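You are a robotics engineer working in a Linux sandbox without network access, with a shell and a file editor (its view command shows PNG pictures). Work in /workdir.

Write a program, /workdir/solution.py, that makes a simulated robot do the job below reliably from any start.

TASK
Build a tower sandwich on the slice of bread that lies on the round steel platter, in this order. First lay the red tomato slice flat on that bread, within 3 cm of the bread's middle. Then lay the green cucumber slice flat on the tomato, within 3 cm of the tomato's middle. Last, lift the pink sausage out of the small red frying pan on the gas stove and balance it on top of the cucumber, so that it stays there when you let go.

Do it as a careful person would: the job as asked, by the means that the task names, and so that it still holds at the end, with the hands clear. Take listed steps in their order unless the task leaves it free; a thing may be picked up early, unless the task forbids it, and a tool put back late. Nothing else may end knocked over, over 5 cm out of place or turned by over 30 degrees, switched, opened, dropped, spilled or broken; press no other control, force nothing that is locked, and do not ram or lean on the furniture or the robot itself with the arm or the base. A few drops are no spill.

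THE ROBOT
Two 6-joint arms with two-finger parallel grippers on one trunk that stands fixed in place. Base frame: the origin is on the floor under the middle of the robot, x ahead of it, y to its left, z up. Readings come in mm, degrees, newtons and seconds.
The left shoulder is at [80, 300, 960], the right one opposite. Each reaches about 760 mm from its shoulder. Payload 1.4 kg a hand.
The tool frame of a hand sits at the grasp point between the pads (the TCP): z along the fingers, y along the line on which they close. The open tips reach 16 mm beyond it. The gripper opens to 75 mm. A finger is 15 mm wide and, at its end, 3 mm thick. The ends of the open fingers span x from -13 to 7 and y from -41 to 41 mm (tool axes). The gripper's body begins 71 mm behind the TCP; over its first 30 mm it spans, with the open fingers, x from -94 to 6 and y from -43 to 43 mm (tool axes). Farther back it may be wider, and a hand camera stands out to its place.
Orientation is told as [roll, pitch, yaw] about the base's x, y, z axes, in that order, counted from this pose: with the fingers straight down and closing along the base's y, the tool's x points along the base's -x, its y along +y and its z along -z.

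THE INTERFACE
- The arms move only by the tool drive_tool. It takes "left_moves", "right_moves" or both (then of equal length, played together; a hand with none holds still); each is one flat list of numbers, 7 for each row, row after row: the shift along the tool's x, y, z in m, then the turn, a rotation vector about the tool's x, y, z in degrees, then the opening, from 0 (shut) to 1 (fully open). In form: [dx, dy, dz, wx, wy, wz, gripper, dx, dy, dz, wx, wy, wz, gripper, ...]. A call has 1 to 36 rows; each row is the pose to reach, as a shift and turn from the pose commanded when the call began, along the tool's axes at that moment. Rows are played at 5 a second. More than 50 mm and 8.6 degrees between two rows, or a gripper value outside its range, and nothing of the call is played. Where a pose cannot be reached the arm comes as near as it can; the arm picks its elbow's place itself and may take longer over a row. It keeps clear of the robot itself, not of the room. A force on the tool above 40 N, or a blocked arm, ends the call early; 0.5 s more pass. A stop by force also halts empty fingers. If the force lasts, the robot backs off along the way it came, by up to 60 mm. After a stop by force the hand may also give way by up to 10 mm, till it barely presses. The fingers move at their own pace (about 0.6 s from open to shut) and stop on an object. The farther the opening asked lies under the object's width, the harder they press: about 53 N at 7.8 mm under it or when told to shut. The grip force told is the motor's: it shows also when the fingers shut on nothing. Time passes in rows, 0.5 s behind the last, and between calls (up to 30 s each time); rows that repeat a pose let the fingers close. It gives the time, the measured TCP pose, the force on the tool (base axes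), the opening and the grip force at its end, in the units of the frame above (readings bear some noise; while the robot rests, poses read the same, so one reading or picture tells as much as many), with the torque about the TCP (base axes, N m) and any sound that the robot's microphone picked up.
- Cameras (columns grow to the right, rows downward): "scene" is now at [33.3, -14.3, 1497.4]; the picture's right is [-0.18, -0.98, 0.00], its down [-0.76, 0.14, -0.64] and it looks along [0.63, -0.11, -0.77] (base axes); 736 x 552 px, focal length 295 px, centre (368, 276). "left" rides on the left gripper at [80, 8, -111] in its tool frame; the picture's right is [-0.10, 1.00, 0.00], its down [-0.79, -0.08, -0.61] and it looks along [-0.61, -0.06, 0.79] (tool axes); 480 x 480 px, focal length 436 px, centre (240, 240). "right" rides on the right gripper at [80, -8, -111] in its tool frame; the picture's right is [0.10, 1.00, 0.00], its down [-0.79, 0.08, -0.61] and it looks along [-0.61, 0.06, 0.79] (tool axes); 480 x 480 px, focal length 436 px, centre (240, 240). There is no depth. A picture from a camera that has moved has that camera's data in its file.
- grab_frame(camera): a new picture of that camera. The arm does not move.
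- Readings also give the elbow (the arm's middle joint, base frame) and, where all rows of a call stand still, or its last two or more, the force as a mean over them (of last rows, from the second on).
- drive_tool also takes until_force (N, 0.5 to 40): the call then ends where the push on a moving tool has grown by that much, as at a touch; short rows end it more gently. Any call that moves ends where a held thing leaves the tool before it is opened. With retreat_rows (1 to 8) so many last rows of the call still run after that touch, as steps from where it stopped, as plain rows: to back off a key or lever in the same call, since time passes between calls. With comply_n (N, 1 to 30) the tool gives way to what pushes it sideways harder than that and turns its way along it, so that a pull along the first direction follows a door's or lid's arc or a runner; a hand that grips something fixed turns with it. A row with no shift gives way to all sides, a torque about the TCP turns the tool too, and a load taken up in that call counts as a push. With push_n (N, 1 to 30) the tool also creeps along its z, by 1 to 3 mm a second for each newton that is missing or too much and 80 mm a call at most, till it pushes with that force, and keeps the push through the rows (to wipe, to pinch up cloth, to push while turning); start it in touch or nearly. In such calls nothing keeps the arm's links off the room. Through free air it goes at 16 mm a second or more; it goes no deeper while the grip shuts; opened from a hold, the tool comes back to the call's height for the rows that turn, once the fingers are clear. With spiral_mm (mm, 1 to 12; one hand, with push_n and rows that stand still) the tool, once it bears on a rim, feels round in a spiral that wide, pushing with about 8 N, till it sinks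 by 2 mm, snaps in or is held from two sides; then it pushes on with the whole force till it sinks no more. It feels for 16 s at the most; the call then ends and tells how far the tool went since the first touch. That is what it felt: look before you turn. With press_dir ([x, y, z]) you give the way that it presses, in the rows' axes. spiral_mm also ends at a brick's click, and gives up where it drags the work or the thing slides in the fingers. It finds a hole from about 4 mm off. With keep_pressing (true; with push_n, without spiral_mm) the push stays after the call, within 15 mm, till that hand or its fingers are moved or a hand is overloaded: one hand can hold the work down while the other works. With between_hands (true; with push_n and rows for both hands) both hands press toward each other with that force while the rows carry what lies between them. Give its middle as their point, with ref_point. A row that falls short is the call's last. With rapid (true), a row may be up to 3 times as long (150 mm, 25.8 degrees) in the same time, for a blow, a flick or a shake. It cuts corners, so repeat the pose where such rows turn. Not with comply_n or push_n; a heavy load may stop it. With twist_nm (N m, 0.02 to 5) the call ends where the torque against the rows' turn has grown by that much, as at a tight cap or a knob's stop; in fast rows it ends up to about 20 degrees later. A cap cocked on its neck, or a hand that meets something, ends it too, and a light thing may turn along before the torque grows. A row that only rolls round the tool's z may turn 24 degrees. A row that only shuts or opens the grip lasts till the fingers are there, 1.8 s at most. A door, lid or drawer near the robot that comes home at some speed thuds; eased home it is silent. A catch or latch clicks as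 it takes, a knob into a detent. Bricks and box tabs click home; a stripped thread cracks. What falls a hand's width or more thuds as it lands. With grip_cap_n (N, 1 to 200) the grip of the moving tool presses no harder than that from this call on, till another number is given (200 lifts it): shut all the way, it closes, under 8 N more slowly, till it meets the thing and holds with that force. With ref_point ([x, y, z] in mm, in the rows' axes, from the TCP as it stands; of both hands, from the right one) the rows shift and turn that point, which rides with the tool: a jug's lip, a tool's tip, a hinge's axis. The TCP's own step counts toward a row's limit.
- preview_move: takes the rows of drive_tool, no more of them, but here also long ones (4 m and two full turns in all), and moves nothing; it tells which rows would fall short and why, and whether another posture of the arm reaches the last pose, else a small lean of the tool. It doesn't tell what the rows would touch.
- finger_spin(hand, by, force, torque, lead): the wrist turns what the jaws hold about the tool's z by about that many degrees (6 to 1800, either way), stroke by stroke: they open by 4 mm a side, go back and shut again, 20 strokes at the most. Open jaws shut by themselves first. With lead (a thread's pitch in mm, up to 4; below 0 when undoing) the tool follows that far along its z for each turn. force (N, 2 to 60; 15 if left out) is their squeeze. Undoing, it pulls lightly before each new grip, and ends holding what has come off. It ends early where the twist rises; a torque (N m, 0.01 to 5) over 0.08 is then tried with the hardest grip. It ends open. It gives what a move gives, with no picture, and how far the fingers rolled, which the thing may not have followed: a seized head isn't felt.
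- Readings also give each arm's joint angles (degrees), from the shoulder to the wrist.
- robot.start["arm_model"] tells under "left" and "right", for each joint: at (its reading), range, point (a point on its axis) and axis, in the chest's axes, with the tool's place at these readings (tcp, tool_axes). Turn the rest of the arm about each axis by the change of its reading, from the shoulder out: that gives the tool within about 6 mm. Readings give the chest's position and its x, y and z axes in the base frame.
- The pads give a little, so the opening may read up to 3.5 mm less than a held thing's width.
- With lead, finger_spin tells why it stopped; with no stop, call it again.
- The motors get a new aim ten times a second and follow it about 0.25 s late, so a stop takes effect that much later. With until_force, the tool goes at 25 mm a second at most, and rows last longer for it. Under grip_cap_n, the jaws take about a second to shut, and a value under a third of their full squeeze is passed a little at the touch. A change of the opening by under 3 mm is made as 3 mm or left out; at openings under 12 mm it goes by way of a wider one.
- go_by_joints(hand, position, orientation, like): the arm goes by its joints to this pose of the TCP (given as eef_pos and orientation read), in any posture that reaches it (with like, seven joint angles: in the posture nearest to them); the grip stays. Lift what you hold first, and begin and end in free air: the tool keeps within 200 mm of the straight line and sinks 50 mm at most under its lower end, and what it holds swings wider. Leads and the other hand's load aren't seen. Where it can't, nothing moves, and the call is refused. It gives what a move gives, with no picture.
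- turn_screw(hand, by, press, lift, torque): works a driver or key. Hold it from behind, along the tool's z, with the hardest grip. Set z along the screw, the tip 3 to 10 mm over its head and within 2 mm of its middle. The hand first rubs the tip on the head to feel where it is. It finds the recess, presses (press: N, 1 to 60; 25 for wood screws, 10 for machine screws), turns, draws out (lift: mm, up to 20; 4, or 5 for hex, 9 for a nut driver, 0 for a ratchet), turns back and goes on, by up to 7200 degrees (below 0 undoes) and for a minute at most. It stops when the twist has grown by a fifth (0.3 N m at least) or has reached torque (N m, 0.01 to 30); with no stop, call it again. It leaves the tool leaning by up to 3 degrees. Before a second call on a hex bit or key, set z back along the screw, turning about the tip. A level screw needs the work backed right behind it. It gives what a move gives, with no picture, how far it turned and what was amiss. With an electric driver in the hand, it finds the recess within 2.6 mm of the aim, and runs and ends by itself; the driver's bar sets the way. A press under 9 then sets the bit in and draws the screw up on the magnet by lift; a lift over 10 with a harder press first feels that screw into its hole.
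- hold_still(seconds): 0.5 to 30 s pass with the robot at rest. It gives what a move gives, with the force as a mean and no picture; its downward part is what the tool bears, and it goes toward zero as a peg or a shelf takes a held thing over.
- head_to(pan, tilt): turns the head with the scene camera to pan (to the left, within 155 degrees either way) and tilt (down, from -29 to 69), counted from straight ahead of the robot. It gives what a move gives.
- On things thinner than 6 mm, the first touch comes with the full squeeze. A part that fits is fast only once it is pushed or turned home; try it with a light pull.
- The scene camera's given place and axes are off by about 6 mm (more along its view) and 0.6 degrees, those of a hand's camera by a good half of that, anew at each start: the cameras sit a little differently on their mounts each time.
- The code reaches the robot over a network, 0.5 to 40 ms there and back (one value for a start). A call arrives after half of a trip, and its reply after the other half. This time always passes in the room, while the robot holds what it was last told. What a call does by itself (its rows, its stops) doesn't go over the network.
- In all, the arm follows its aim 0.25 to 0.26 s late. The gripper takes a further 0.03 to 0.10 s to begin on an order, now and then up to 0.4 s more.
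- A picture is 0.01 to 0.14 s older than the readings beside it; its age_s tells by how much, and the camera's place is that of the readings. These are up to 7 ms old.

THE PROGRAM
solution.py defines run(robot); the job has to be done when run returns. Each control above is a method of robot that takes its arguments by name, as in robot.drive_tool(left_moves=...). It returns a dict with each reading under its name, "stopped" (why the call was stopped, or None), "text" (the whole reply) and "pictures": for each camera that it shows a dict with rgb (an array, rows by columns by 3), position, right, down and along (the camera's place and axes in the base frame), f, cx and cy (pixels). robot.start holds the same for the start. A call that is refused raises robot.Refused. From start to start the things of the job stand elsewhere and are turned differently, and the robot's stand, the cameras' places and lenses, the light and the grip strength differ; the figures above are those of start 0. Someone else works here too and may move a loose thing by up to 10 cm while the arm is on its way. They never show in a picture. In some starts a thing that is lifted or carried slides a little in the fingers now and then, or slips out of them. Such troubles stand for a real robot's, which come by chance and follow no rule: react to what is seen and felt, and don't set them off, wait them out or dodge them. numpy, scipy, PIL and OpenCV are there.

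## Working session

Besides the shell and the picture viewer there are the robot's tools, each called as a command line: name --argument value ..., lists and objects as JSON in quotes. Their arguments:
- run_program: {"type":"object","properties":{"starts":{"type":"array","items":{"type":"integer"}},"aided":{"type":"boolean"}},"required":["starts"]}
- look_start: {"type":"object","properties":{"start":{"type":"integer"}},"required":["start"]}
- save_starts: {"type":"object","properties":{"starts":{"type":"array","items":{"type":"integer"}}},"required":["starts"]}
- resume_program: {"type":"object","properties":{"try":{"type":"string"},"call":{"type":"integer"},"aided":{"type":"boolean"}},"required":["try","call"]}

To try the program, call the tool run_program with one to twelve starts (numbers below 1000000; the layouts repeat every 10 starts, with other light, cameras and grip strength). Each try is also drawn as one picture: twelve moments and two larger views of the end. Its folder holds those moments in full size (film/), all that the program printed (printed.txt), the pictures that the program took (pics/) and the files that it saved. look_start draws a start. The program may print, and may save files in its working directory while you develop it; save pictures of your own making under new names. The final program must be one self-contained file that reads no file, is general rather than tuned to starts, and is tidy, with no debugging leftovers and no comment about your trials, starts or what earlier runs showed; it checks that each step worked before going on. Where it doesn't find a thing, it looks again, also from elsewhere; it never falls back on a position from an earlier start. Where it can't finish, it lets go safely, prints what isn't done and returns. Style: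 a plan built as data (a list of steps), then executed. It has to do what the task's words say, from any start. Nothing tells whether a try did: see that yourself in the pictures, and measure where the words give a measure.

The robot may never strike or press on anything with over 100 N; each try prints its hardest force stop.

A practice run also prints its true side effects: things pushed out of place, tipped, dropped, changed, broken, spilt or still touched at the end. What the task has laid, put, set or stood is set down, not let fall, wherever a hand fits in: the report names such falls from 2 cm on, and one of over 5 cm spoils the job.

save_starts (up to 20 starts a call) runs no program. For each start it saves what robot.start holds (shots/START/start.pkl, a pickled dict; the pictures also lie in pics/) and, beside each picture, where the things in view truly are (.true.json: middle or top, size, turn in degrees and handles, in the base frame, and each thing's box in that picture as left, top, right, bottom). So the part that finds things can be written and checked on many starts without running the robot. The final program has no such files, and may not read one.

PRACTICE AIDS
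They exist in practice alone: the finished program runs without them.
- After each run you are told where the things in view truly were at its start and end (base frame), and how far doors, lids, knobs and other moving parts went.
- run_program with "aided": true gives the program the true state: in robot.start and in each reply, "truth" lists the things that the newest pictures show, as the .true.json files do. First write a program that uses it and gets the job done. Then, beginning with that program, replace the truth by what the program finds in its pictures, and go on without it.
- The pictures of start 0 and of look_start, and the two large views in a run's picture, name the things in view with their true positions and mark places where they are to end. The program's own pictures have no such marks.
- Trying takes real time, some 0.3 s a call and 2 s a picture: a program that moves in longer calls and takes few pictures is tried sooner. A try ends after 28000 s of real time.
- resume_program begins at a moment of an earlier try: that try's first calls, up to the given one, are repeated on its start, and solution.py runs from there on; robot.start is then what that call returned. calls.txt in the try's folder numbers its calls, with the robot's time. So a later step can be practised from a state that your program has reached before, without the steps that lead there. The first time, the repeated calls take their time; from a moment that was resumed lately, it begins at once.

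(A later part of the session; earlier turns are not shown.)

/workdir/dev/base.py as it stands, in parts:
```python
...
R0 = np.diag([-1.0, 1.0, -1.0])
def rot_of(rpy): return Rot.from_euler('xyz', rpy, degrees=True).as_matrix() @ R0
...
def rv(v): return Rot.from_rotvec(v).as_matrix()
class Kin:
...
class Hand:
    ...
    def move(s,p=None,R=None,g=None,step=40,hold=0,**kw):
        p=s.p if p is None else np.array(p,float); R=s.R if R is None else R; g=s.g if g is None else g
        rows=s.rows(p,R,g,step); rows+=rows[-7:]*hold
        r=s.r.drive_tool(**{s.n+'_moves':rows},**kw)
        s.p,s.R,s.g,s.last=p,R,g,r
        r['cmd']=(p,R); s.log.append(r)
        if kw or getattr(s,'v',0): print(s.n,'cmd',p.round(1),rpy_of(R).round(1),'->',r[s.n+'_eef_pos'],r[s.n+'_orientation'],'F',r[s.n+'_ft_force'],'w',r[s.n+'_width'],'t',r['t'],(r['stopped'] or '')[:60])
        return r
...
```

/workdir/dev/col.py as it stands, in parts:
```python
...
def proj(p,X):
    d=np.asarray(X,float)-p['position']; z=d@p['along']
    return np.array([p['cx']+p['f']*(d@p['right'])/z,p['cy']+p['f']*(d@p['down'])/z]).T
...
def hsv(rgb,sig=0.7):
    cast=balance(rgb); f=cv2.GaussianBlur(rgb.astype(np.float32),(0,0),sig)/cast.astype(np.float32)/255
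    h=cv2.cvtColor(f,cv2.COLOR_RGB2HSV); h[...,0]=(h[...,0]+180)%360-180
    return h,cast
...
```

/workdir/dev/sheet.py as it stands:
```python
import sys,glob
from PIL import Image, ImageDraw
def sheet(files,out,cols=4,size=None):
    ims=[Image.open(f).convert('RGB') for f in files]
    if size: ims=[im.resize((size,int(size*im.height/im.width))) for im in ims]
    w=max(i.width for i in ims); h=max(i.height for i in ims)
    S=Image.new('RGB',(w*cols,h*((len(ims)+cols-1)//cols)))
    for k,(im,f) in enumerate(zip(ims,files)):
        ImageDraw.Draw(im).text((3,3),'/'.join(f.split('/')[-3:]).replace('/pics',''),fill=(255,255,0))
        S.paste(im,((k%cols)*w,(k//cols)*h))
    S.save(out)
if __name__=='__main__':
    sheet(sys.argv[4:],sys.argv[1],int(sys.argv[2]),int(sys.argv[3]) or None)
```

```bash
cd /workdir/dev; cat > cal.py <<'EOF'
from col import *
import sys
np.set_printoptions(suppress=True,linewidth=200)
def rays(p,uv):
    return (uv[:,:1]-p['cx'])/p['f']*p['right']+(uv[:,1:]-p['cy'])/p['f']*p['down']+p['along']
def blob(p,name,near):
    h,_=hsv(p['rgb']); H,S,V=h[...,0],h[...,1],h[...,2]
    m={'t':(H>-3)&(H<16)&(S>0.3)&(V>0.3),'c':(H>58)&(H<150)&(S>0.13)&(V>0.1),'s':(H>5)&(H<26)&(S>0.2)&(V>0.35)}[name]
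    m=cv2.morphologyEx(m.astype(np.uint8),cv2.MORPH_OPEN,np.ones((3,3)))
    cs=[c for c in cv2.findContours(m,cv2.RETR_EXTERNAL,cv2.CHAIN_APPROX_NONE)[0] if cv2.contourArea(c)>500]
    if not cs: return None
    u=proj(p,near); c=min(cs,key=lambda c:np.linalg.norm(c[:,0].mean(0)-u))[:,0].astype(float)+0.5
    return c[(c.min(1)>2)&(c.max(1)<478)]
def disc(p,uv,X0,r,t):
    d=rays(p,uv); o=p['position']
    def res(X):
        a=o+d*((X[2]+t/2-o[2])/d[:,2])[:,None]; b=o+d*((X[2]-t/2-o[2])/d[:,2])[:,None]
        a=a[:,:2]-X[:2]; e=b[:,:2]-X[:2]-a; k=np.clip(-(a*e).sum(1)/(e*e).sum(1),0,1)
        return (np.linalg.norm(a+k[:,None]*e,axis=1)-r)*200/np.linalg.norm(X-o)
    s=least_squares(res,X0,loss='soft_l1',f_scale=0.5); return s.x,np.abs(s.fun).mean()
if __name__=='__main__':
  for f in sys.argv[1:]:
    log=pickle.load(open(f,'rb')); last=log[0]; D={'t':[],'c':[]}
    for r in log[1:]:
        if 'right_eef_pos' in r: last=r
        p=r.get('pictures',{}).get('right')
        if not p: continue
        P=np.array(last['right_eef_pos'])
        for t in r['truth']:
            for n,nm,rad,th in(('t','slice of tomato',28.5,8),('c','slice of cucumber',20.5,6)):
                X=np.array(t['centre'])
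                if t['name']==nm and np.linalg.norm((X-P)[:2])<95:
                    uv=blob(p,n,X)
                    if uv is None: continue
                    Y,e=disc(p,uv,X,rad,th); D[n].append((P,rot_of(last['right_orientation']),Y,X,e,p['position']))
    for n in D:
        if len(D[n])<3: continue
        def res(v): return np.concatenate([P+v[3:6]+rv(np.radians(v[:3]))@(C+(Y-C)*v[6]-P)-X for P,R,Y,X,e,C in D[n]])
        s=least_squares(res,[0,0,0,0,0,0,1.0]); R=D[n][0][1]
        print(f.split('/')[2],n,'dR(tool)',(R.T@s.x[:3]).round(1),'dt(tool)',(R.T@s.x[3:6]).round(1),'scale',s.x[6].round(3),'rms',np.sqrt((s.fun**2).mean()).round(2),'fit',np.round([d[4] for d in D[n]],2))
EOF
python3 cal.py ../runs/004_start{0,2,4,7,13}/log.pkl
```

```text
004_start0 t dR(tool) [ 2.4 -1.4 -2.1] dt(tool) [-4.7 -2.   2.6] scale 0.936 rms 1.9 fit [0.2  1.93 0.38 0.48 0.9 ]
004_start0 c dR(tool) [ 0.7 -1.6 -1.7] dt(tool) [-3.5 -0.5  1.8] scale 0.921 rms 0.56 fit [0.21 0.23 0.3  0.39 0.48]
004_start2 t dR(tool) [0.1 0.2 0.4] dt(tool) [-5.4  5.9  8.7] scale 0.921 rms 1.88 fit [0.5  3.38 0.42 0.75 1.21]
004_start2 c dR(tool) [-1.  -0.3  0.8] dt(tool) [-0.8  2.4  3.8] scale 0.932 rms 0.72 fit [0.25 0.25 0.34 0.39 0.52]
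004_start4 t dR(tool) [ 1.8  1.6 -0.1] dt(tool) [0.5 2.8 8.1] scale 0.968 rms 0.97 fit [0.3  1.08 0.55 0.43 0.83]
004_start4 c dR(tool) [ 1.5  1.6 -0.5] dt(tool) [-0.9 -4.8  6.1] scale 0.959 rms 0.79 fit [0.2  0.25 0.28 0.34 0.47]
004_start7 t dR(tool) [1.1 0.3 3.9] dt(tool) [-10.3   4.2  21.3] scale 0.877 rms 2.49 fit [2.95 1.52 0.34 0.59 0.58]
004_start7 c dR(tool) [-0.6  0.6  3.5] dt(tool) [ 0.3 -3.6  4.9] scale 0.955 rms 0.87 fit [0.23 0.27 0.3  0.37 0.5 ]
004_start13 t dR(tool) [ 1.6  0.2 -4.2] dt(tool) [-1.9 -1.3 -3.3] scale 0.986 rms 0.94 fit [0.26 0.32 0.36 0.45 1.72]
004_start13 c dR(tool) [ 1.5 -0.  -4.2] dt(tool) [-7.9 -2.6  4.1] scale 0.931 rms 0.66 fit [0.2  0.22 0.3  0.35 0.47]
```

```bash
cd /workdir/dev; cat > v1.py <<'EOF'
from cal import *
from PIL import Image
tiles=[]
for s in (0,2,7,13):
    log=pickle.load(open(f'../runs/004_start{s}/log.pkl','rb'))
    ps=[(r['pictures']['right'],r) for r in log[1:] if 'right' in r.get('pictures',{})]
    for k,n,nm in ((0,'t','slice of tomato'),(1,'t','slice of tomato'),(4,'t','slice of tomato'),(5,'c','slice of cucumber'),(8,'c','slice of cucumber'),(9,'c','slice of cucumber')):
        p,r=ps[k]; X=[t['centre'] for t in r['truth'] if t['name']==nm][0]
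        uv=blob(p,n,X); im=cv2.resize(p['rgb'],None,fx=3,fy=3,interpolation=cv2.INTER_CUBIC)
        for u in uv[::2]: cv2.circle(im,(int(u[0]*3),int(u[1]*3)),1,(0,0,255),-1)
        c=uv.mean(0)*3; w=np.ptp(uv,axis=0).max()*3*0.65
        tiles.append(np.array(Image.fromarray(im).crop((c[0]-w,c[1]-w,c[0]+w,c[1]+w)).resize((280,280),Image.LANCZOS)))
Image.fromarray(np.vstack([np.hstack(tiles[i:i+6]) for i in range(0,24,6)])).save('../view/a.png')
EOF
python3 v1.py
```

```text
(no output)
```

View /workdir/view/a.png

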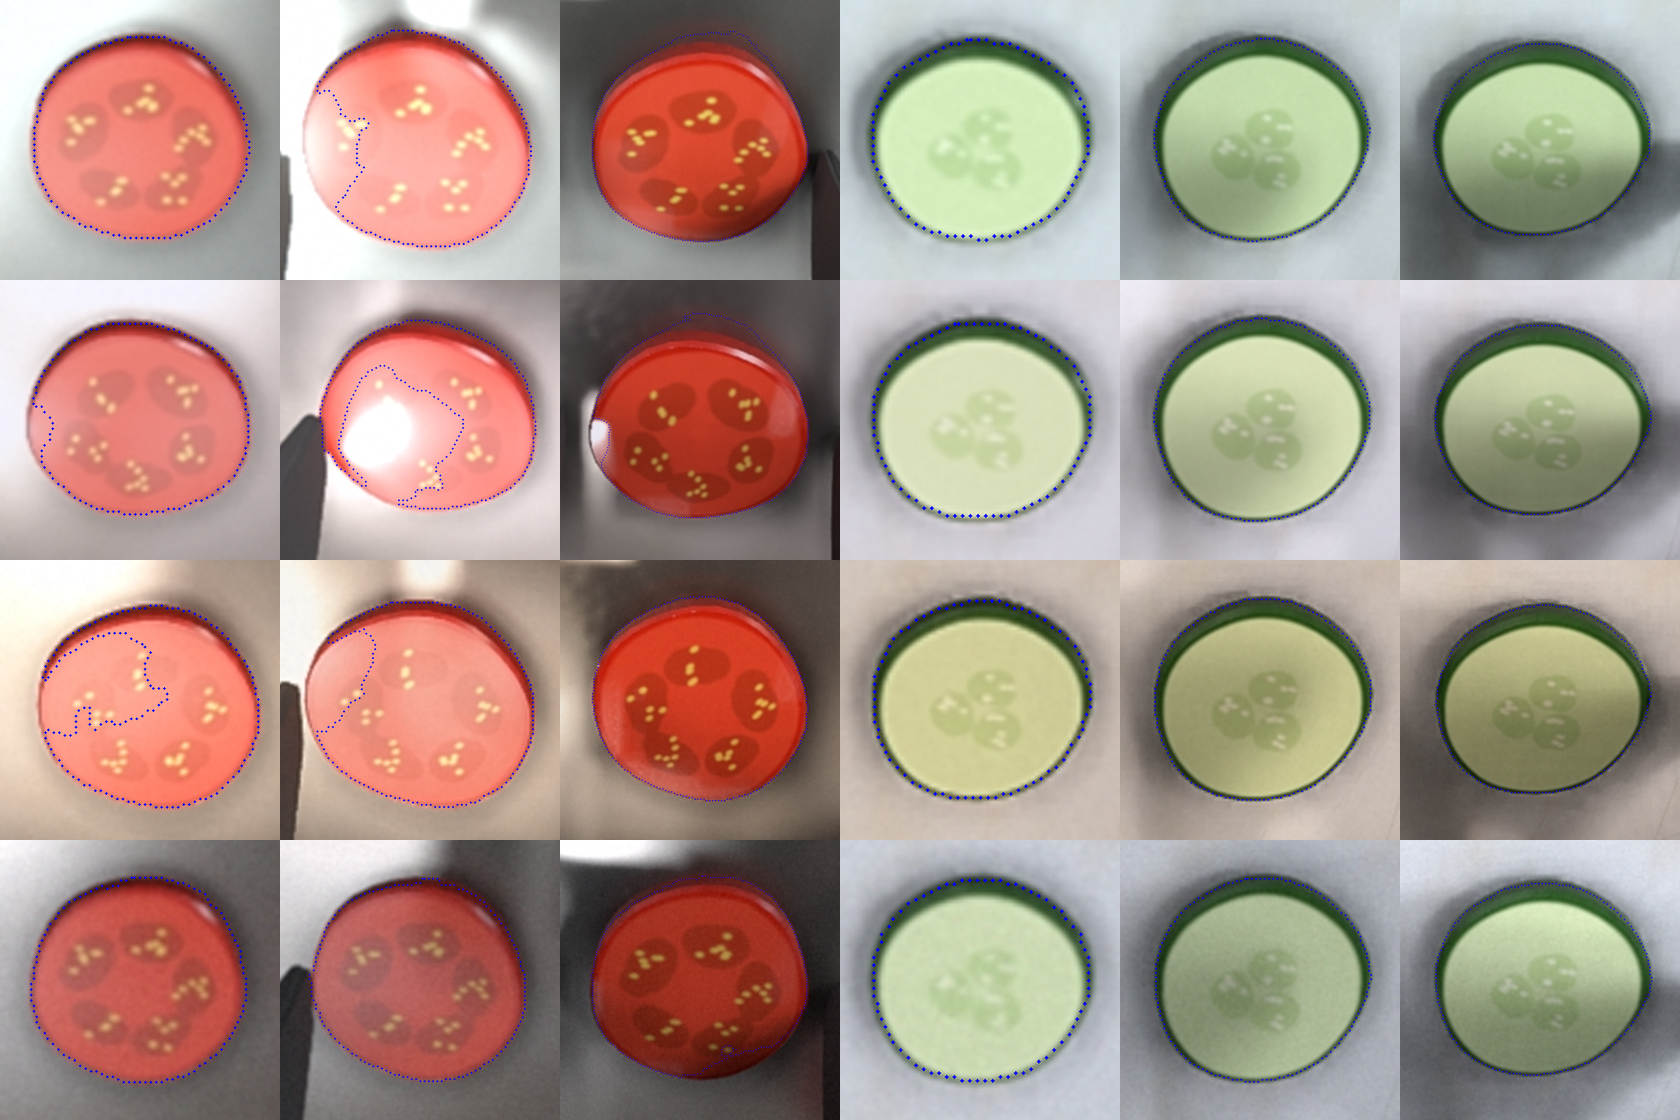

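```bash
cd /workdir/dev; cat > cal2.py <<'EOF'
from cal import *
from PIL import Image
def capsule_res(o,d,X,yaw,half,rad,bow,pitch=0):
    a=np.array([np.cos(yaw)*np.cos(pitch),np.sin(yaw)*np.cos(pitch),np.sin(pitch)]); n=np.array([-np.sin(yaw),np.cos(yaw),0])
    s=np.linspace(-1,1,25)[:,None]; C=X+s*half*a+bow*(s*s-1/3)*n-o
    d=d/np.linalg.norm(d,axis=1)[:,None]
    return np.sqrt(np.maximum((C*C).sum(1)[None]-(d@C.T)**2,0)).min(1)-rad
def sblob(p,X):
    h,_=hsv(p['rgb']); H,S,V=h[...,0],h[...,1],h[...,2]
    m=((H>5)&(H<26)&(S>0.17)&(V>0.35)).astype(np.uint8); m=cv2.morphologyEx(m,cv2.MORPH_OPEN,np.ones((5,5)))
    cs=[c for c in cv2.findContours(m,cv2.RETR_EXTERNAL,cv2.CHAIN_APPROX_NONE)[0] if cv2.contourArea(c)>400]
    u=proj(p,X); c=min(cs,key=lambda c:np.linalg.norm(c[:,0].mean(0)-u))[:,0].astype(float)+0.5
    return c[(c.min(1)>2)&(c.max(1)<478)][::2]
if __name__=='__main__':
  tiles=[]
  for s in (0,2,4,7,13):
    log=pickle.load(open(f'../runs/004_start{s}/log.pkl','rb')); V=[]; last=log[0]
    for r in log[1:]:
        if 'right_eef_pos' in r: last=r
        p=r.get('pictures',{}).get('right')
        if p: V.append((p,np.array(last['right_eef_pos']),rot_of(last['right_orientation']),r))
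    V=V[-4:]; X=np.array([t['centre'] for t in V[-1][3]['truth'] if t['name']=='sausage'][0])
    UV=[sblob(v[0],X) for v in V]
    def res(v):
        Q=rv(np.radians(v[:3])); out=[]
        for (p,P,R,r),uv in zip(V,UV):
            W=R@Q@R.T
            out.append(capsule_res(P+R@v[3:6]+W@(p['position']-P),(rays(p,uv))@W.T,X,v[6],v[7],v[8],v[9])+0.5*np.linalg.norm(X-p['position'])/436)
        return np.concatenate(out+[v[3:6]*0.3,v[:3]*0.1])
    f=least_squares(res,[0,0,0,0,0,0,np.radians(-41),26,11,0],loss='soft_l1',f_scale=0.5)
    print(s,'dR',f.x[:3].round(1),'dt',f.x[3:6].round(1),'yaw',np.degrees(f.x[6]).round(1),'half,rad,bow',f.x[7:].round(1),np.abs(f.fun).mean().round(2))
    for (p,P,R,r),uv in zip(V,UV):
        g=least_squares(lambda v:capsule_res(p['position'],rays(p,uv),v[:3],v[3],27,11,v[4])+0.5*np.linalg.norm(X-p['position'])/436,[*X,np.radians(-41),0],loss='soft_l1',f_scale=0.5)
        print('      single',(g.x[:3]-X).round(1),np.degrees(g.x[3]).round(1),g.x[4].round(1),np.abs(g.fun).mean().round(2),'tool',(R.T@(g.x[:3]-X)).round(1))
EOF
python3 cal2.py; cd ..; python3 dev/sheet.py view/a.png 4 0 $(ls runs/004_start0/pics/*right.png | tail -2) $(ls runs/004_start4/pics/*right.png | tail -2)
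```

```text
0 dR [ 0.3 -2.1 -1. ] dt [-0.1 -0.6 -0.7] yaw -42.3 half,rad,bow [30.4  9.1 -1.6] 0.71
      single [ 24.6  -3.8 -28.7] -46.8 -2.0 0.92 tool [-12.7  -3.2  35.7]
      single [ 15.1  -3.4 -18.4] -44.4 -1.8 0.72 tool [-3.2  2.  23.7]
      single [ 16.   -8.3 -15.2] -43.2 -1.5 0.8 tool [-0.9 -0.2 23.5]
      single [ 18.2  -8.8 -13.1] -43.5 -1.7 0.87 tool [-2.   1.2 24. ]
2 dR [ 0.7  0.  -0.3] dt [ 2.9  4.3 -0.3] yaw -41.8 half,rad,bow [30.9  9.5 -1.7] 0.56
      single [11.9 -3.9 -5. ] -42.2 -1.8 0.7 tool [-9.5 -3.8  8.7]
      single [ 8.  -4.  -2.7] -41.8 -1.6 0.91 tool [-6.1 -1.1  7. ]
      single [  8.1 -10.   -4.8] -41.9 -1.2 0.93 tool [-5.7 -4.  11.8]
      single [ 7.7 -9.5 -4.3] -42.1 -1.4 0.96 tool [-5.  -3.6 11.4]
4 dR [-1.7 -6.8  0.3] dt [-5.9 -9.7 70.4] yaw -38.3 half,rad,bow [31.9  6.8 -0.9] 1.18
      single [23.8 -1.2 22. ] 40.3 78.0 1.82 tool [-30.1  -1.2 -12. ]
      single [ 46.8 -25.8  -9.3] -294.1 67.1 1.16 tool [-39.3  -8.3  36.5]
      single [10.4 -0.8  6.9] -41.6 -1.3 1.01 tool [-10.    7.    2.7]
      single [ 0.1 20.9 28. ] -176.1 18.2 3.97 tool [-10.3  22.3 -24.8]
7 dR [1.5 0.  2.8] dt [ 1.5  0.2 11.9] yaw -41.8 half,rad,bow [31.2  9.2 -1.8] 0.53
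      single [15.9 13.7  3.2] -38.6 -1.8 1.05 tool [-16.2  13.6   2. ]
      single [7.6 9.1 5.1] -38.2 -1.8 1.12 tool [-6.2 11.1 -2.2]
      single [ 2.1 -0.5  5.2] -39.1 -0.9 1.0 tool [-4.9  1.9 -2. ]
      single [ 2.  -2.4  3.9] -39.4 -1.0 0.99 tool [-5.   0.2 -0.3]
13 dR [ 1.4 -0.7 -3.4] dt [-2.1 -1.8  5.5] yaw -41.0 half,rad,bow [30.   9.4 -1.8] 0.5
      single [ 10.3  -7.3 -10.1] -45.9 -1.8 0.58 tool [-6.3 -7.2 13. ]
      single [ 8.3  0.  -8.4] -44.5 -1.9 0.66 tool [-2.2  2.8 11.2]
      single [12.  -1.2 -7.6] -43.2 -1.6 0.73 tool [-0.8  4.5 13.5]
      single [12.5 -1.5 -6.3] -43.0 -1.8 0.77 tool [-1.3  5.  13.1]
```

View /workdir/view/a.png

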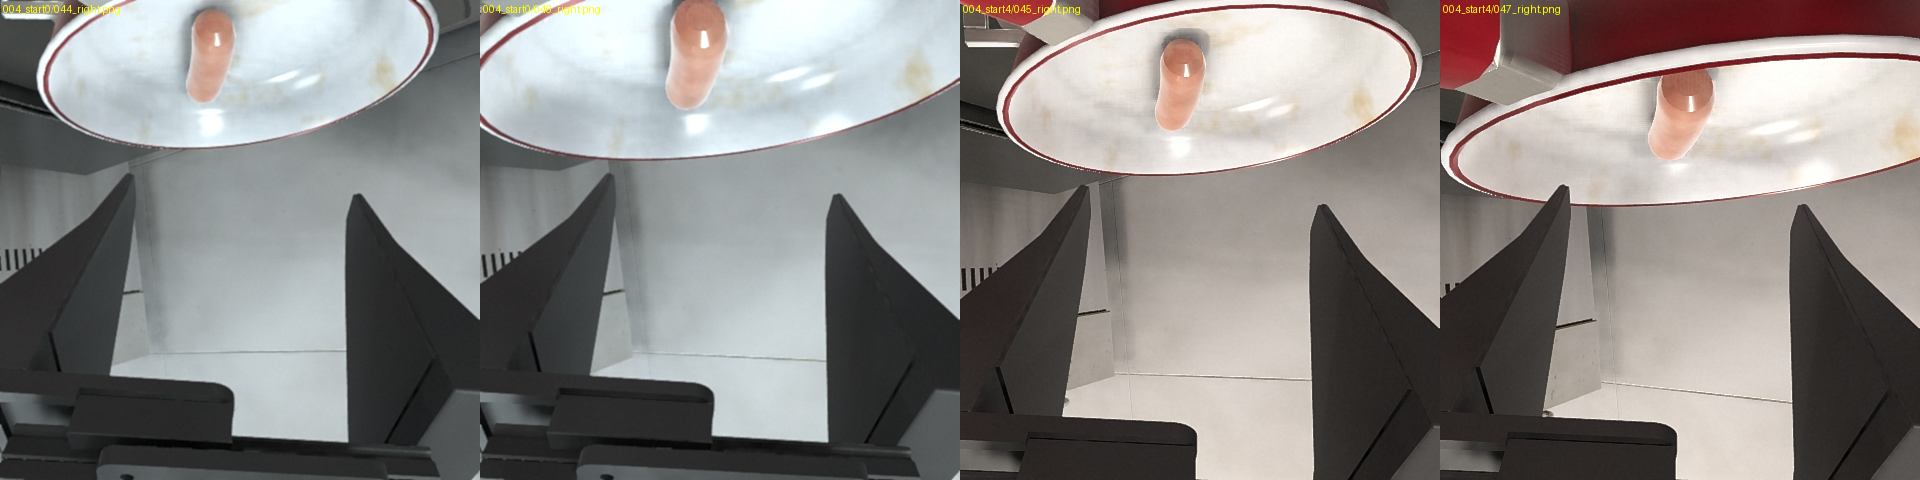

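```bash
cd /workdir; cat > dev/e4.py <<'EOF'
import re
def frame(yaw,tilt,lean=0):
    return rv([0,0,np.radians(yaw)])@rv([np.radians(lean),0,0])@rv([0,-np.radians(tilt),0])@R0
def run(robot):
    log=[robot.start]
    L=Hand(robot,'left',log); H=Hand(robot,'right',log); K=Kin(robot.start,'right')
    L.move([250,400,1030],frame(20,3))
    H.move([330,-400,1000],frame(-20,0))
    def row(p,R): return [*map(float,H.R.T@(p-H.p)/1000),*map(float,Rot.from_matrix(H.R.T@R).as_rotvec(degrees=True)),1.0]
    out=[]
    for az in (-25,0,35):
      for z in (816,870,930):
        line=[]
        for dy,tilt in ((0,0),(45,0),(-45,0),(90,0),(-90,0),(0,-15),(0,30),(-30,45)):
            u=np.array([np.cos(np.radians(az)),np.sin(np.radians(az)),0]); B=np.array([60,-300,z]); R=frame(az+dy,tilt)
            t=robot.preview_move(right_moves=row(B+360*u,R)+row(B+60*u,R))['text']
            m=re.search(r'row (\d): (.*?); short by ([\d.]+)',t)
            line.append(f"{m[1]}{'B' if 'body' in m[2] else 'J'}{60+float(m[3]):.0f}" if m else 'ok')
            out.append((az,z,dy,tilt,t))
        print(az,z,line)
    print(robot.preview_move(right_moves=row(H.p+[0,0,10],H.R)))
    for tilt in (62,72):
        H.move([480,-420,920],frame(-20,tilt))
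        for k in range(3):
            r=H.move([480,-420,800],until_force=5,step=10)
            H.p[2]=r['right_eef_pos'][2]
        R=rot_of(r['right_orientation']); print('cam z',(np.array(r['right_eef_pos'])+R@[80,-8,-111]).round(1))
        H.move([480,-420,920])
    pickle.dump(out,open('out.pkl','wb'))
EOF
cat dev/base.py dev/e4.py > solution.py
```

```text
(no output)
```

run_program --starts '[1]' --aided true

```text
start 1: the program ran to its end; ended at 21 s after 85 calls; force stops 0; side effects: none; picture: runs/005_start1/film.png
truly, at the start (base frame, mm): slice of tomato middle [452.0, -552.0, 804.0], turned 112.0 degrees; slice of bread middle [468.0, -27.0, 824.0]; slice of cucumber middle [420.0, -220.0, 817.0], turned 180.0 degrees; sausage middle [738.0, -348.0, 903.0]; chopping board middle [463.0, -88.0, 807.0], turned 180.0 degrees; steel platter middle [468.0, -25.0, 825.0], turned 180.0 degrees; left press dial middle [611.0, 150.0, 864.0], turned to 0.0 degrees (shut 0.0, open 240.0); right press dial middle [611.0, -115.0, 864.0], turned to 0.0 degrees (shut 0.0, open 240.0); drip tray middle [629.0, 46.0, 915.0], turned 180.0 degrees; red frying pan middle [651.0, -320.0, 920.0], turned 174.0 degrees
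truly, at the end (base frame, mm): slice of bread middle [468.0, -27.0, 824.0]; slice of cucumber middle [420.0, -220.0, 817.0], turned 180.0 degrees; sausage middle [738.0, -348.0, 903.0]; stove knob middle [604.0, -575.0, 846.0], turned to 0.0 degrees (shut 0.0, open 150.0); red frying pan middle [651.0, -320.0, 920.0], turned 174.0 degrees; jug lid middle [452.0, -680.0, 980.0], turned 180.0 degrees; drink jug middle [452.0, -680.0, 883.0], turned 180.0 degrees; gas stove middle [751.0, -429.0, 844.0], turned 180.0 degrees; cartridge cover middle [750.0, -571.0, 883.0], turned to -0.0 degrees (shut 0.0, open 92.0); right press dial middle [611.0, -115.0, 864.0], turned to 0.0 degrees (shut 0.0, open 240.0); chopping board middle [463.0, -88.0, 807.0], turned 180.0 degrees; griddle dial middle [553.0, -795.0, 925.0], turned to 0.0 degrees (shut 0.0, open 240.0); milk pan middle [585.0, -760.0, 1077.0], turned -176.0 degrees; steel platter middle [468.0, -25.0, 825.0], turned 180.0 degrees; steel dish middle [457.0, -855.0, 825.0], turned -160.0 degrees
truly, parts that move: left press dial turns from 0 (shut) to 240 (open) degrees: 0 at the start, 0 to 0 on the way, 0 at the end; right press dial turns from 0 (shut) to 240 (open) degrees: 0 at the start, 0 to 0 on the way, 0 at the end; cartridge cover turns from 0 (shut) to 92 (open) degrees: -0 at the start, -0 to -0 on the way, -0 at the end; stove knob turns from 0 (shut) to 150 (open) degrees: 0 at the start, 0 to 0 on the way, 0 at the end; griddle dial turns from 0 (shut) to 240 (open) degrees: 0 at the start, 0 to 0 on the way, 0 at the end
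e': 'slice of bread', 'centre': [468.0, -27.0, 824.0], 'corners': [[419.0, -74.0, 827.0], [516.0, -75.0, 827.0], [514.0, 20.0, 824.0], [423.0, 21.0, 825.0]], 'top_z': 830.0}, {'name': 'slice of cucumber', 'centre': [420.0, -220.0, 817.0], 'size': [42.0, 42.0, 6.0], 'yaw': 180.0, 'tilt': 0, 'foot_top_z': [814.0, 820.0]}, {'name': 'sausage', 'centre': [738.0, -348.0, 903.0], 'corners': [[758.0, -378.0, 906.0], [768.0, -365.0, 902.0], [718.0, -320.0, 901.0], [706.0, -332.0, 906.0]], 'top_z': 914.0}, {'name': 'drink jug', 'centre': [452.0, -680.0, 883.0], 'size': [97.0, 95.0, 165.0], 'yaw': 180.0, 'tilt': 0, 'foot_top_z': [800.0, 965.0]}, {'name': 'chopping board', 'centre': [463.0, -88.0, 807.0], 'size': [260.0, 400.0, 14.0], 'yaw': 180.0, 'tilt': 0, 'foot_top_z': [800.0, 814.0]}, {'name': 'red frying pan', 'centre': [651.0, -320.0, 920.0], 'size': [348.0, 181.0, 62.0], 'yaw': 174.0, 'tilt': 0, 'foot_top_z': [889.0, 951.0]}, {'name': 'right press dial', 'centre': [611.0, -115.0, 864.0], 'handles': [[602.0, -115.0, 864.0]], 'moves': 'turns', 'axis': [1.0, 0.0, 0.0], 'pivot': [622.0, -115.0, 864.0], 'now': 0.0, 'shut_open': [0.0, 240.0]}, {'name': 'steel platter', 'centre': [468.0, -25.0, 825.0], 'size': [241.0, 222.0, 23.0], 'yaw': 180.0, 'tilt': 0, 'foot_top_z': [814.0, 837.0]}], 'pictures': {}}
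right cmd [ 480. -420.  800.] [ -0. -62. -20.] -> [481.6, -420.7, 829.4] [-0.1, -62.2, -19.8] F [1.1, -0.5, 1.6] w 75.1 t 11.4 stopped in row 11 (right hand): the force on the tool change
right cmd [ 480. -420.  800.] [ -0. -62. -20.] -> [481.1, -420.5, 829.4] [-0.1, -62.2, -19.8] F [1.1, -0.8, -1.0] w 75.1 t 12.3 stopped in row 1 (right hand): the force on the tool changed
right cmd [ 480. -420.  800.] [ -0. -62. -20.] -> [480.9, -420.6, 829.5] [-0.1, -62.3, -19.9] F [0.4, 0.0, 0.7] w 75.1 t 13.3 stopped in row 1 (right hand): the force on the tool changed
cam z [ 350.9 -381.8  810.3]
right cmd [ 480. -420.  800.] [  0. -72. -20.] -> [479.8, -419.9, 870.7] [0.9, -71.7, -20.8] F [1.9, -0.6, -2.6] w 75.1 t 18.3 stopped in row 6 (right hand): the force on the tool changed
right cmd [ 480. -420.  800.] [  0. -72. -20.] -> [478.8, -419.8, 867.2] [0.7, -71.5, -20.8] F [0.7, -0.4, -2.3] w 75.1 t 19.4 stopped in row 2 (right hand): the force on the tool changed
right cmd [ 480. -420.  800.] [  0. -72. -20.] -> [479.5, -420.0, 866.5] [0.9, -71.8, -20.9] F [1.0, -0.9, -1.6] w 75.1 t 20.5 stopped in row 2 (right hand): the force on the tool changed
cam z [ 354.3 -382.6  825.1]
```

```bash
cd /workdir; cut -c1-260 runs/005_start1/printed.txt | head -10; python3 -c "
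import pickle
o=pickle.load(open('runs/005_start1/out.pkl','rb'))
print(set(x[4][:40] for x in o)); print(o[0][4]); print(o[3][4])"
```

```text
-25 816 ['2B166', '2B144', '2B177', '2B176', '2B201', '2B146', '2B205', '2B234']
-25 870 ['2B165', '2B138', '2B159', '2B160', '2B161', '2B146', '2B212', '2B161']
-25 930 ['2B123', '2B103', '2B103', '2B123', '2B124', '1J89', '2B210', '2B172']
0 816 ['2B167', '2B150', '2B150', '2B162', '2B162', '2B134', '2B193', '2B253']
0 870 ['2B166', '2B139', '2B138', '2B145', '2B147', '2B133', '2B212', '2B183']
0 930 ['2B122', '2B104', '2B101', '2B120', '2B125', '1J96', '2B210', '2B172']
35 816 ['2B174', '2B199', '2B147', '2B227', '2B189', '2B166', '2B203', '2B323']
35 870 ['2B163', '2B180', '2B143', '2B172', '2B172', '2B166', '2B211', '2B218']
35 930 ['2B121', '2B104', '2B100', '2B119', '2B123', '1J99', '2B209', '2B172']
{'stopped': None, 'text': 'every row is in reach', 'every row is in reach': '', 'truth': [{'name': 'slice of tomato', 'centre': [452.0, -552.0, 804.0], 'size': [58.0, 58.0, 8.0], 'yaw': 112.0, 'tilt': 0, 'foot_top_z': [800.0, 808.0]}, {'name': 'slice of bread'
{'right hand would fall short: row 2 (row ', 'right hand would fall short: row 1, 2 (r'}
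right hand would fall short: row 2 (row 2: the arm would meet the robot's body; short by 106.0 mm and 0.0 degrees; no clear posture reaches the last pose from here)
right hand would fall short: row 2 (row 2: the arm would meet the robot's body; short by 116.0 mm and 0.0 degrees; no clear posture reaches the last pose from here)
```

```bash
cd /workdir/dev; cat > cal3.py <<'EOF'
from cal2 import *
for s in (0,2,7,13):
    log=pickle.load(open(f'../runs/004_start{s}/log.pkl','rb'))
    V=[(r['pictures']['right'],r) for r in log[1:] if 'right' in r.get('pictures',{})][-4:]
    for p,r in V[0:3]:
        X=np.array([t['centre'] for t in r['truth'] if t['name']=='sausage'][0]); uv=sblob(p,X); o=p['position']
        g=least_squares(lambda v:capsule_res(o,rays(p,uv),v[:3],v[3],30.5,9.5,v[4])+0.5*np.linalg.norm(X-o)/436,[*X,np.radians(-41),0],loss='soft_l1',f_scale=0.5)
        S=g.x[:3]; h,_=hsv(p['rgb'],0.5); m=((h[...,0]<5)&(h[...,0]>-25)&(h[...,1]>0.2)).astype(np.uint8)
        thick=cv2.morphologyEx(m,cv2.MORPH_OPEN,np.ones((6,6))); thin=m&~cv2.dilate(thick,np.ones((9,9)))
        pts=np.argwhere(thin)[:,::-1]+0.5; d=rays(p,pts)
        def res(v):
            a=o+d*((v[2]-o[2])/d[:,2])[:,None]; return np.linalg.norm(a[:,:2]-v[:2],axis=1)-87
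        f=least_squares(res,S+[-4,19,20],loss='cauchy',f_scale=2)
        print(s,'saus err',(S-X).round(1),'rim centre rel sausage',(f.x-S).round(1),np.median(np.abs(f.fun)).round(1))
        if p is V[0][0]:
            m=((h[...,0]<3)&(h[...,0]>-15)&(h[...,1]>0.5)&(h[...,2]>0.6)).astype(np.uint8); m=cv2.morphologyEx(m,cv2.MORPH_OPEN,np.ones((7,7)))
            c=max(cv2.findContours(m,cv2.RETR_EXTERNAL,cv2.CHAIN_APPROX_NONE)[0],key=cv2.contourArea)[:,0]
            a=np.array([-np.cos(np.radians(6)),np.sin(np.radians(6)),0]); n=np.array([a[1],-a[0],0]); out=[]
            for v in np.linspace(c[:,1].min()+2,c[:,1].max()-2,6).round():
                us=c[c[:,1]==v][:,0]; dd=rays(p,np.array([[us.mean(),v]]))[0]; wpx=np.ptp(us)
                for rr in (256,):
                    out.append((v,wpx))
            tip=rays(p,c[[c[:,1].argmin()]].astype(float))[0]; k=((f.x-o)@a+252)/(tip@a); print('    tip z rel sausage',((o+k*tip)-S).round(),'widths',[(w*k/436).round() for v,w in out])
# fingertips
for side in ('right','left'):
  T=[]
  for s in range(20):
    p=pickle.load(open(f'../shots/{s}/start.pkl','rb'))['pictures'][side]; g=cv2.GaussianBlur(p['rgb'].astype(np.float32).mean(2),(0,0),1); row=[]
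    for u,v in (((124,175),(354,195)) if side=='right' else ((128,195),(358,175))):
        w=g[v-25:v+40,u-25:u+25]; m=(w<95).astype(np.uint8); n,lab=cv2.connectedComponents(m); k=np.bincount(lab[-1][lab[-1]>0]).argmax(); ys,xs=np.nonzero(lab==k); top=ys.min()
        row+=[u-25+xs[ys<=top+2].mean(),v-25+top]
    T.append(row)
  T=np.array(T); print(side,np.median(T,0),T.std(0).round(1)); print(T.round().astype(int).T)
EOF
python3 cal3.py
```

```text
0 saus err [ 15.4  -3.4 -23.2] rim centre rel sausage [-379.   -49.3  238.2] 0.0
    tip z rel sausage [-626.   10.  580.] widths [np.float64(-16.0), np.float64(-47.0), np.float64(-47.0), np.float64(-41.0), np.float64(-31.0), np.float64(-18.0)]
0 saus err [  7.1  -0.9 -13. ] rim centre rel sausage [-36.5  43.3  19.3] 5.0
0 saus err [ 7.7 -3.  -9.1] rim centre rel sausage [-16.2  25.1  32.6] 0.5
2 saus err [ 0.9 -3.1  1. ] rim centre rel sausage [-437.9  -23.3  203. ] 0.0
    tip z rel sausage [-688.   12.  656.] widths [np.float64(-18.0), np.float64(-55.0), np.float64(-60.0), np.float64(-54.0), np.float64(-41.0), np.float64(-21.0)]
2 saus err [ 0.3 -1.3  2.3] rim centre rel sausage [-32.9  42.1  16.7] 5.3
2 saus err [-1.1 -3.6  1.8] rim centre rel sausage [-14.   23.8  29.8] 0.7
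7 saus err [ 5.6 13.8  8.9] rim centre rel sausage [-44.9  14.4  42.4] 157.7
    tip z rel sausage [-297.   26.   78.] widths [np.float64(5.0), np.float64(16.0), np.float64(16.0), np.float64(14.0), np.float64(11.0), np.float64(6.0)]
7 saus err [ 0.7 11.1  9.6] rim centre rel sausage [-25.3  21.9  30.8] 4.4
7 saus err [-6.   5.1 10.7] rim centre rel sausage [-15.2  25.5  29.5] 1.2
13 saus err [-2.1 -6.4 -2.9] rim centre rel sausage [-251.2  -13.   114.6] 0.1
    tip z rel sausage [-500.   26.  403.] widths [np.float64(-8.0), np.float64(-26.0), np.float64(-26.0), np.float64(-23.0), np.float64(-17.0), np.float64(-9.0)]
13 saus err [-0.2  2.8 -3.1] rim centre rel sausage [-380.3   87.1  173.6] 0.0
13 saus err [ 3.8  3.7 -2.1] rim centre rel sausage [-23.9  23.8  37.4] 1.4
right [119.00735294 171.5        361.75595238 190.        ] [ 6.9 10.   9.5 12. ]
[[128 121 112 113 123 123 123 119 118 121 125 117 116 124 119 130 106 104 113 109]
 [175 170 178 170 185 150 181 181 167 167 172 168 182 171 189 166 155 153 175 174]
 [358 353 357 370 376 360 377 373 366 363 356 377 344 362 349 375 354 364 353 361]
 [194 191 170 170 190 170 188 170 170 190 191 184 200 190 208 179 203 170 196 194]]
left [121.55555556 196.         358.49264706 176.5       ] [ 9.7 12.9  9.   9.3]
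[[128 117 117 116 131 122 147 119 119 119 121 121 135 137 151 121 118 127 122 130]
 [192 187 205 205 196 193 170 170 190 206 207 205 196 201 181 196 170 170 201 202]
 [372 362 347 354 363 353 334 358 361 359 358 349 365 368 358 360 362 351 342 367]
 [172 165 187 166 176 171 156 161 169 184 188 188 178 180 185 177 176 167 185 183]]
```

```bash
cd /workdir/dev; cat > v2.py <<'EOF'
from cal import *
from PIL import Image
tiles=[]
for s,side in ((1,'left'),(11,'left'),(7,'left'),(13,'right')):
    st=pickle.load(open(f'../shots/{s}/start.pkl','rb')); p=st['pictures']['scene']; P=np.array(st[side+'_eef_pos']); R=rot_of(st[side+'_orientation']); y=8 if side=='left' else -8
    Z=4; im=cv2.resize((255*(p['rgb']/255)**0.55).astype(np.uint8),None,fx=Z,fy=Z,interpolation=cv2.INTER_CUBIC)
    def pt(v): return tuple(int(a) for a in proj(p,P+R@np.array(v))*Z)
    cv2.circle(im,pt([80,y,-111]),4,(255,0,0),-1)
    for yy in(-41,41):
        cv2.line(im,pt([-13,yy,16]),pt([7,yy,16]),(0,255,0),1)
    for z in(-71,-101):
        cv2.polylines(im,[np.array([pt([x,yy,z]) for x,yy in((-94,-43),(6,-43),(6,43),(-94,43))])],True,(255,255,0),1)
    c=pt([0,0,-70]); tiles.append(np.array(Image.fromarray(im).crop((c[0]-330,c[1]-330,c[0]+330,c[1]+380)).resize((495,532))))
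Image.fromarray(np.hstack(tiles)).save('../view/a.png')
EOF
python3 v2.py
```

```text
(no output)
```

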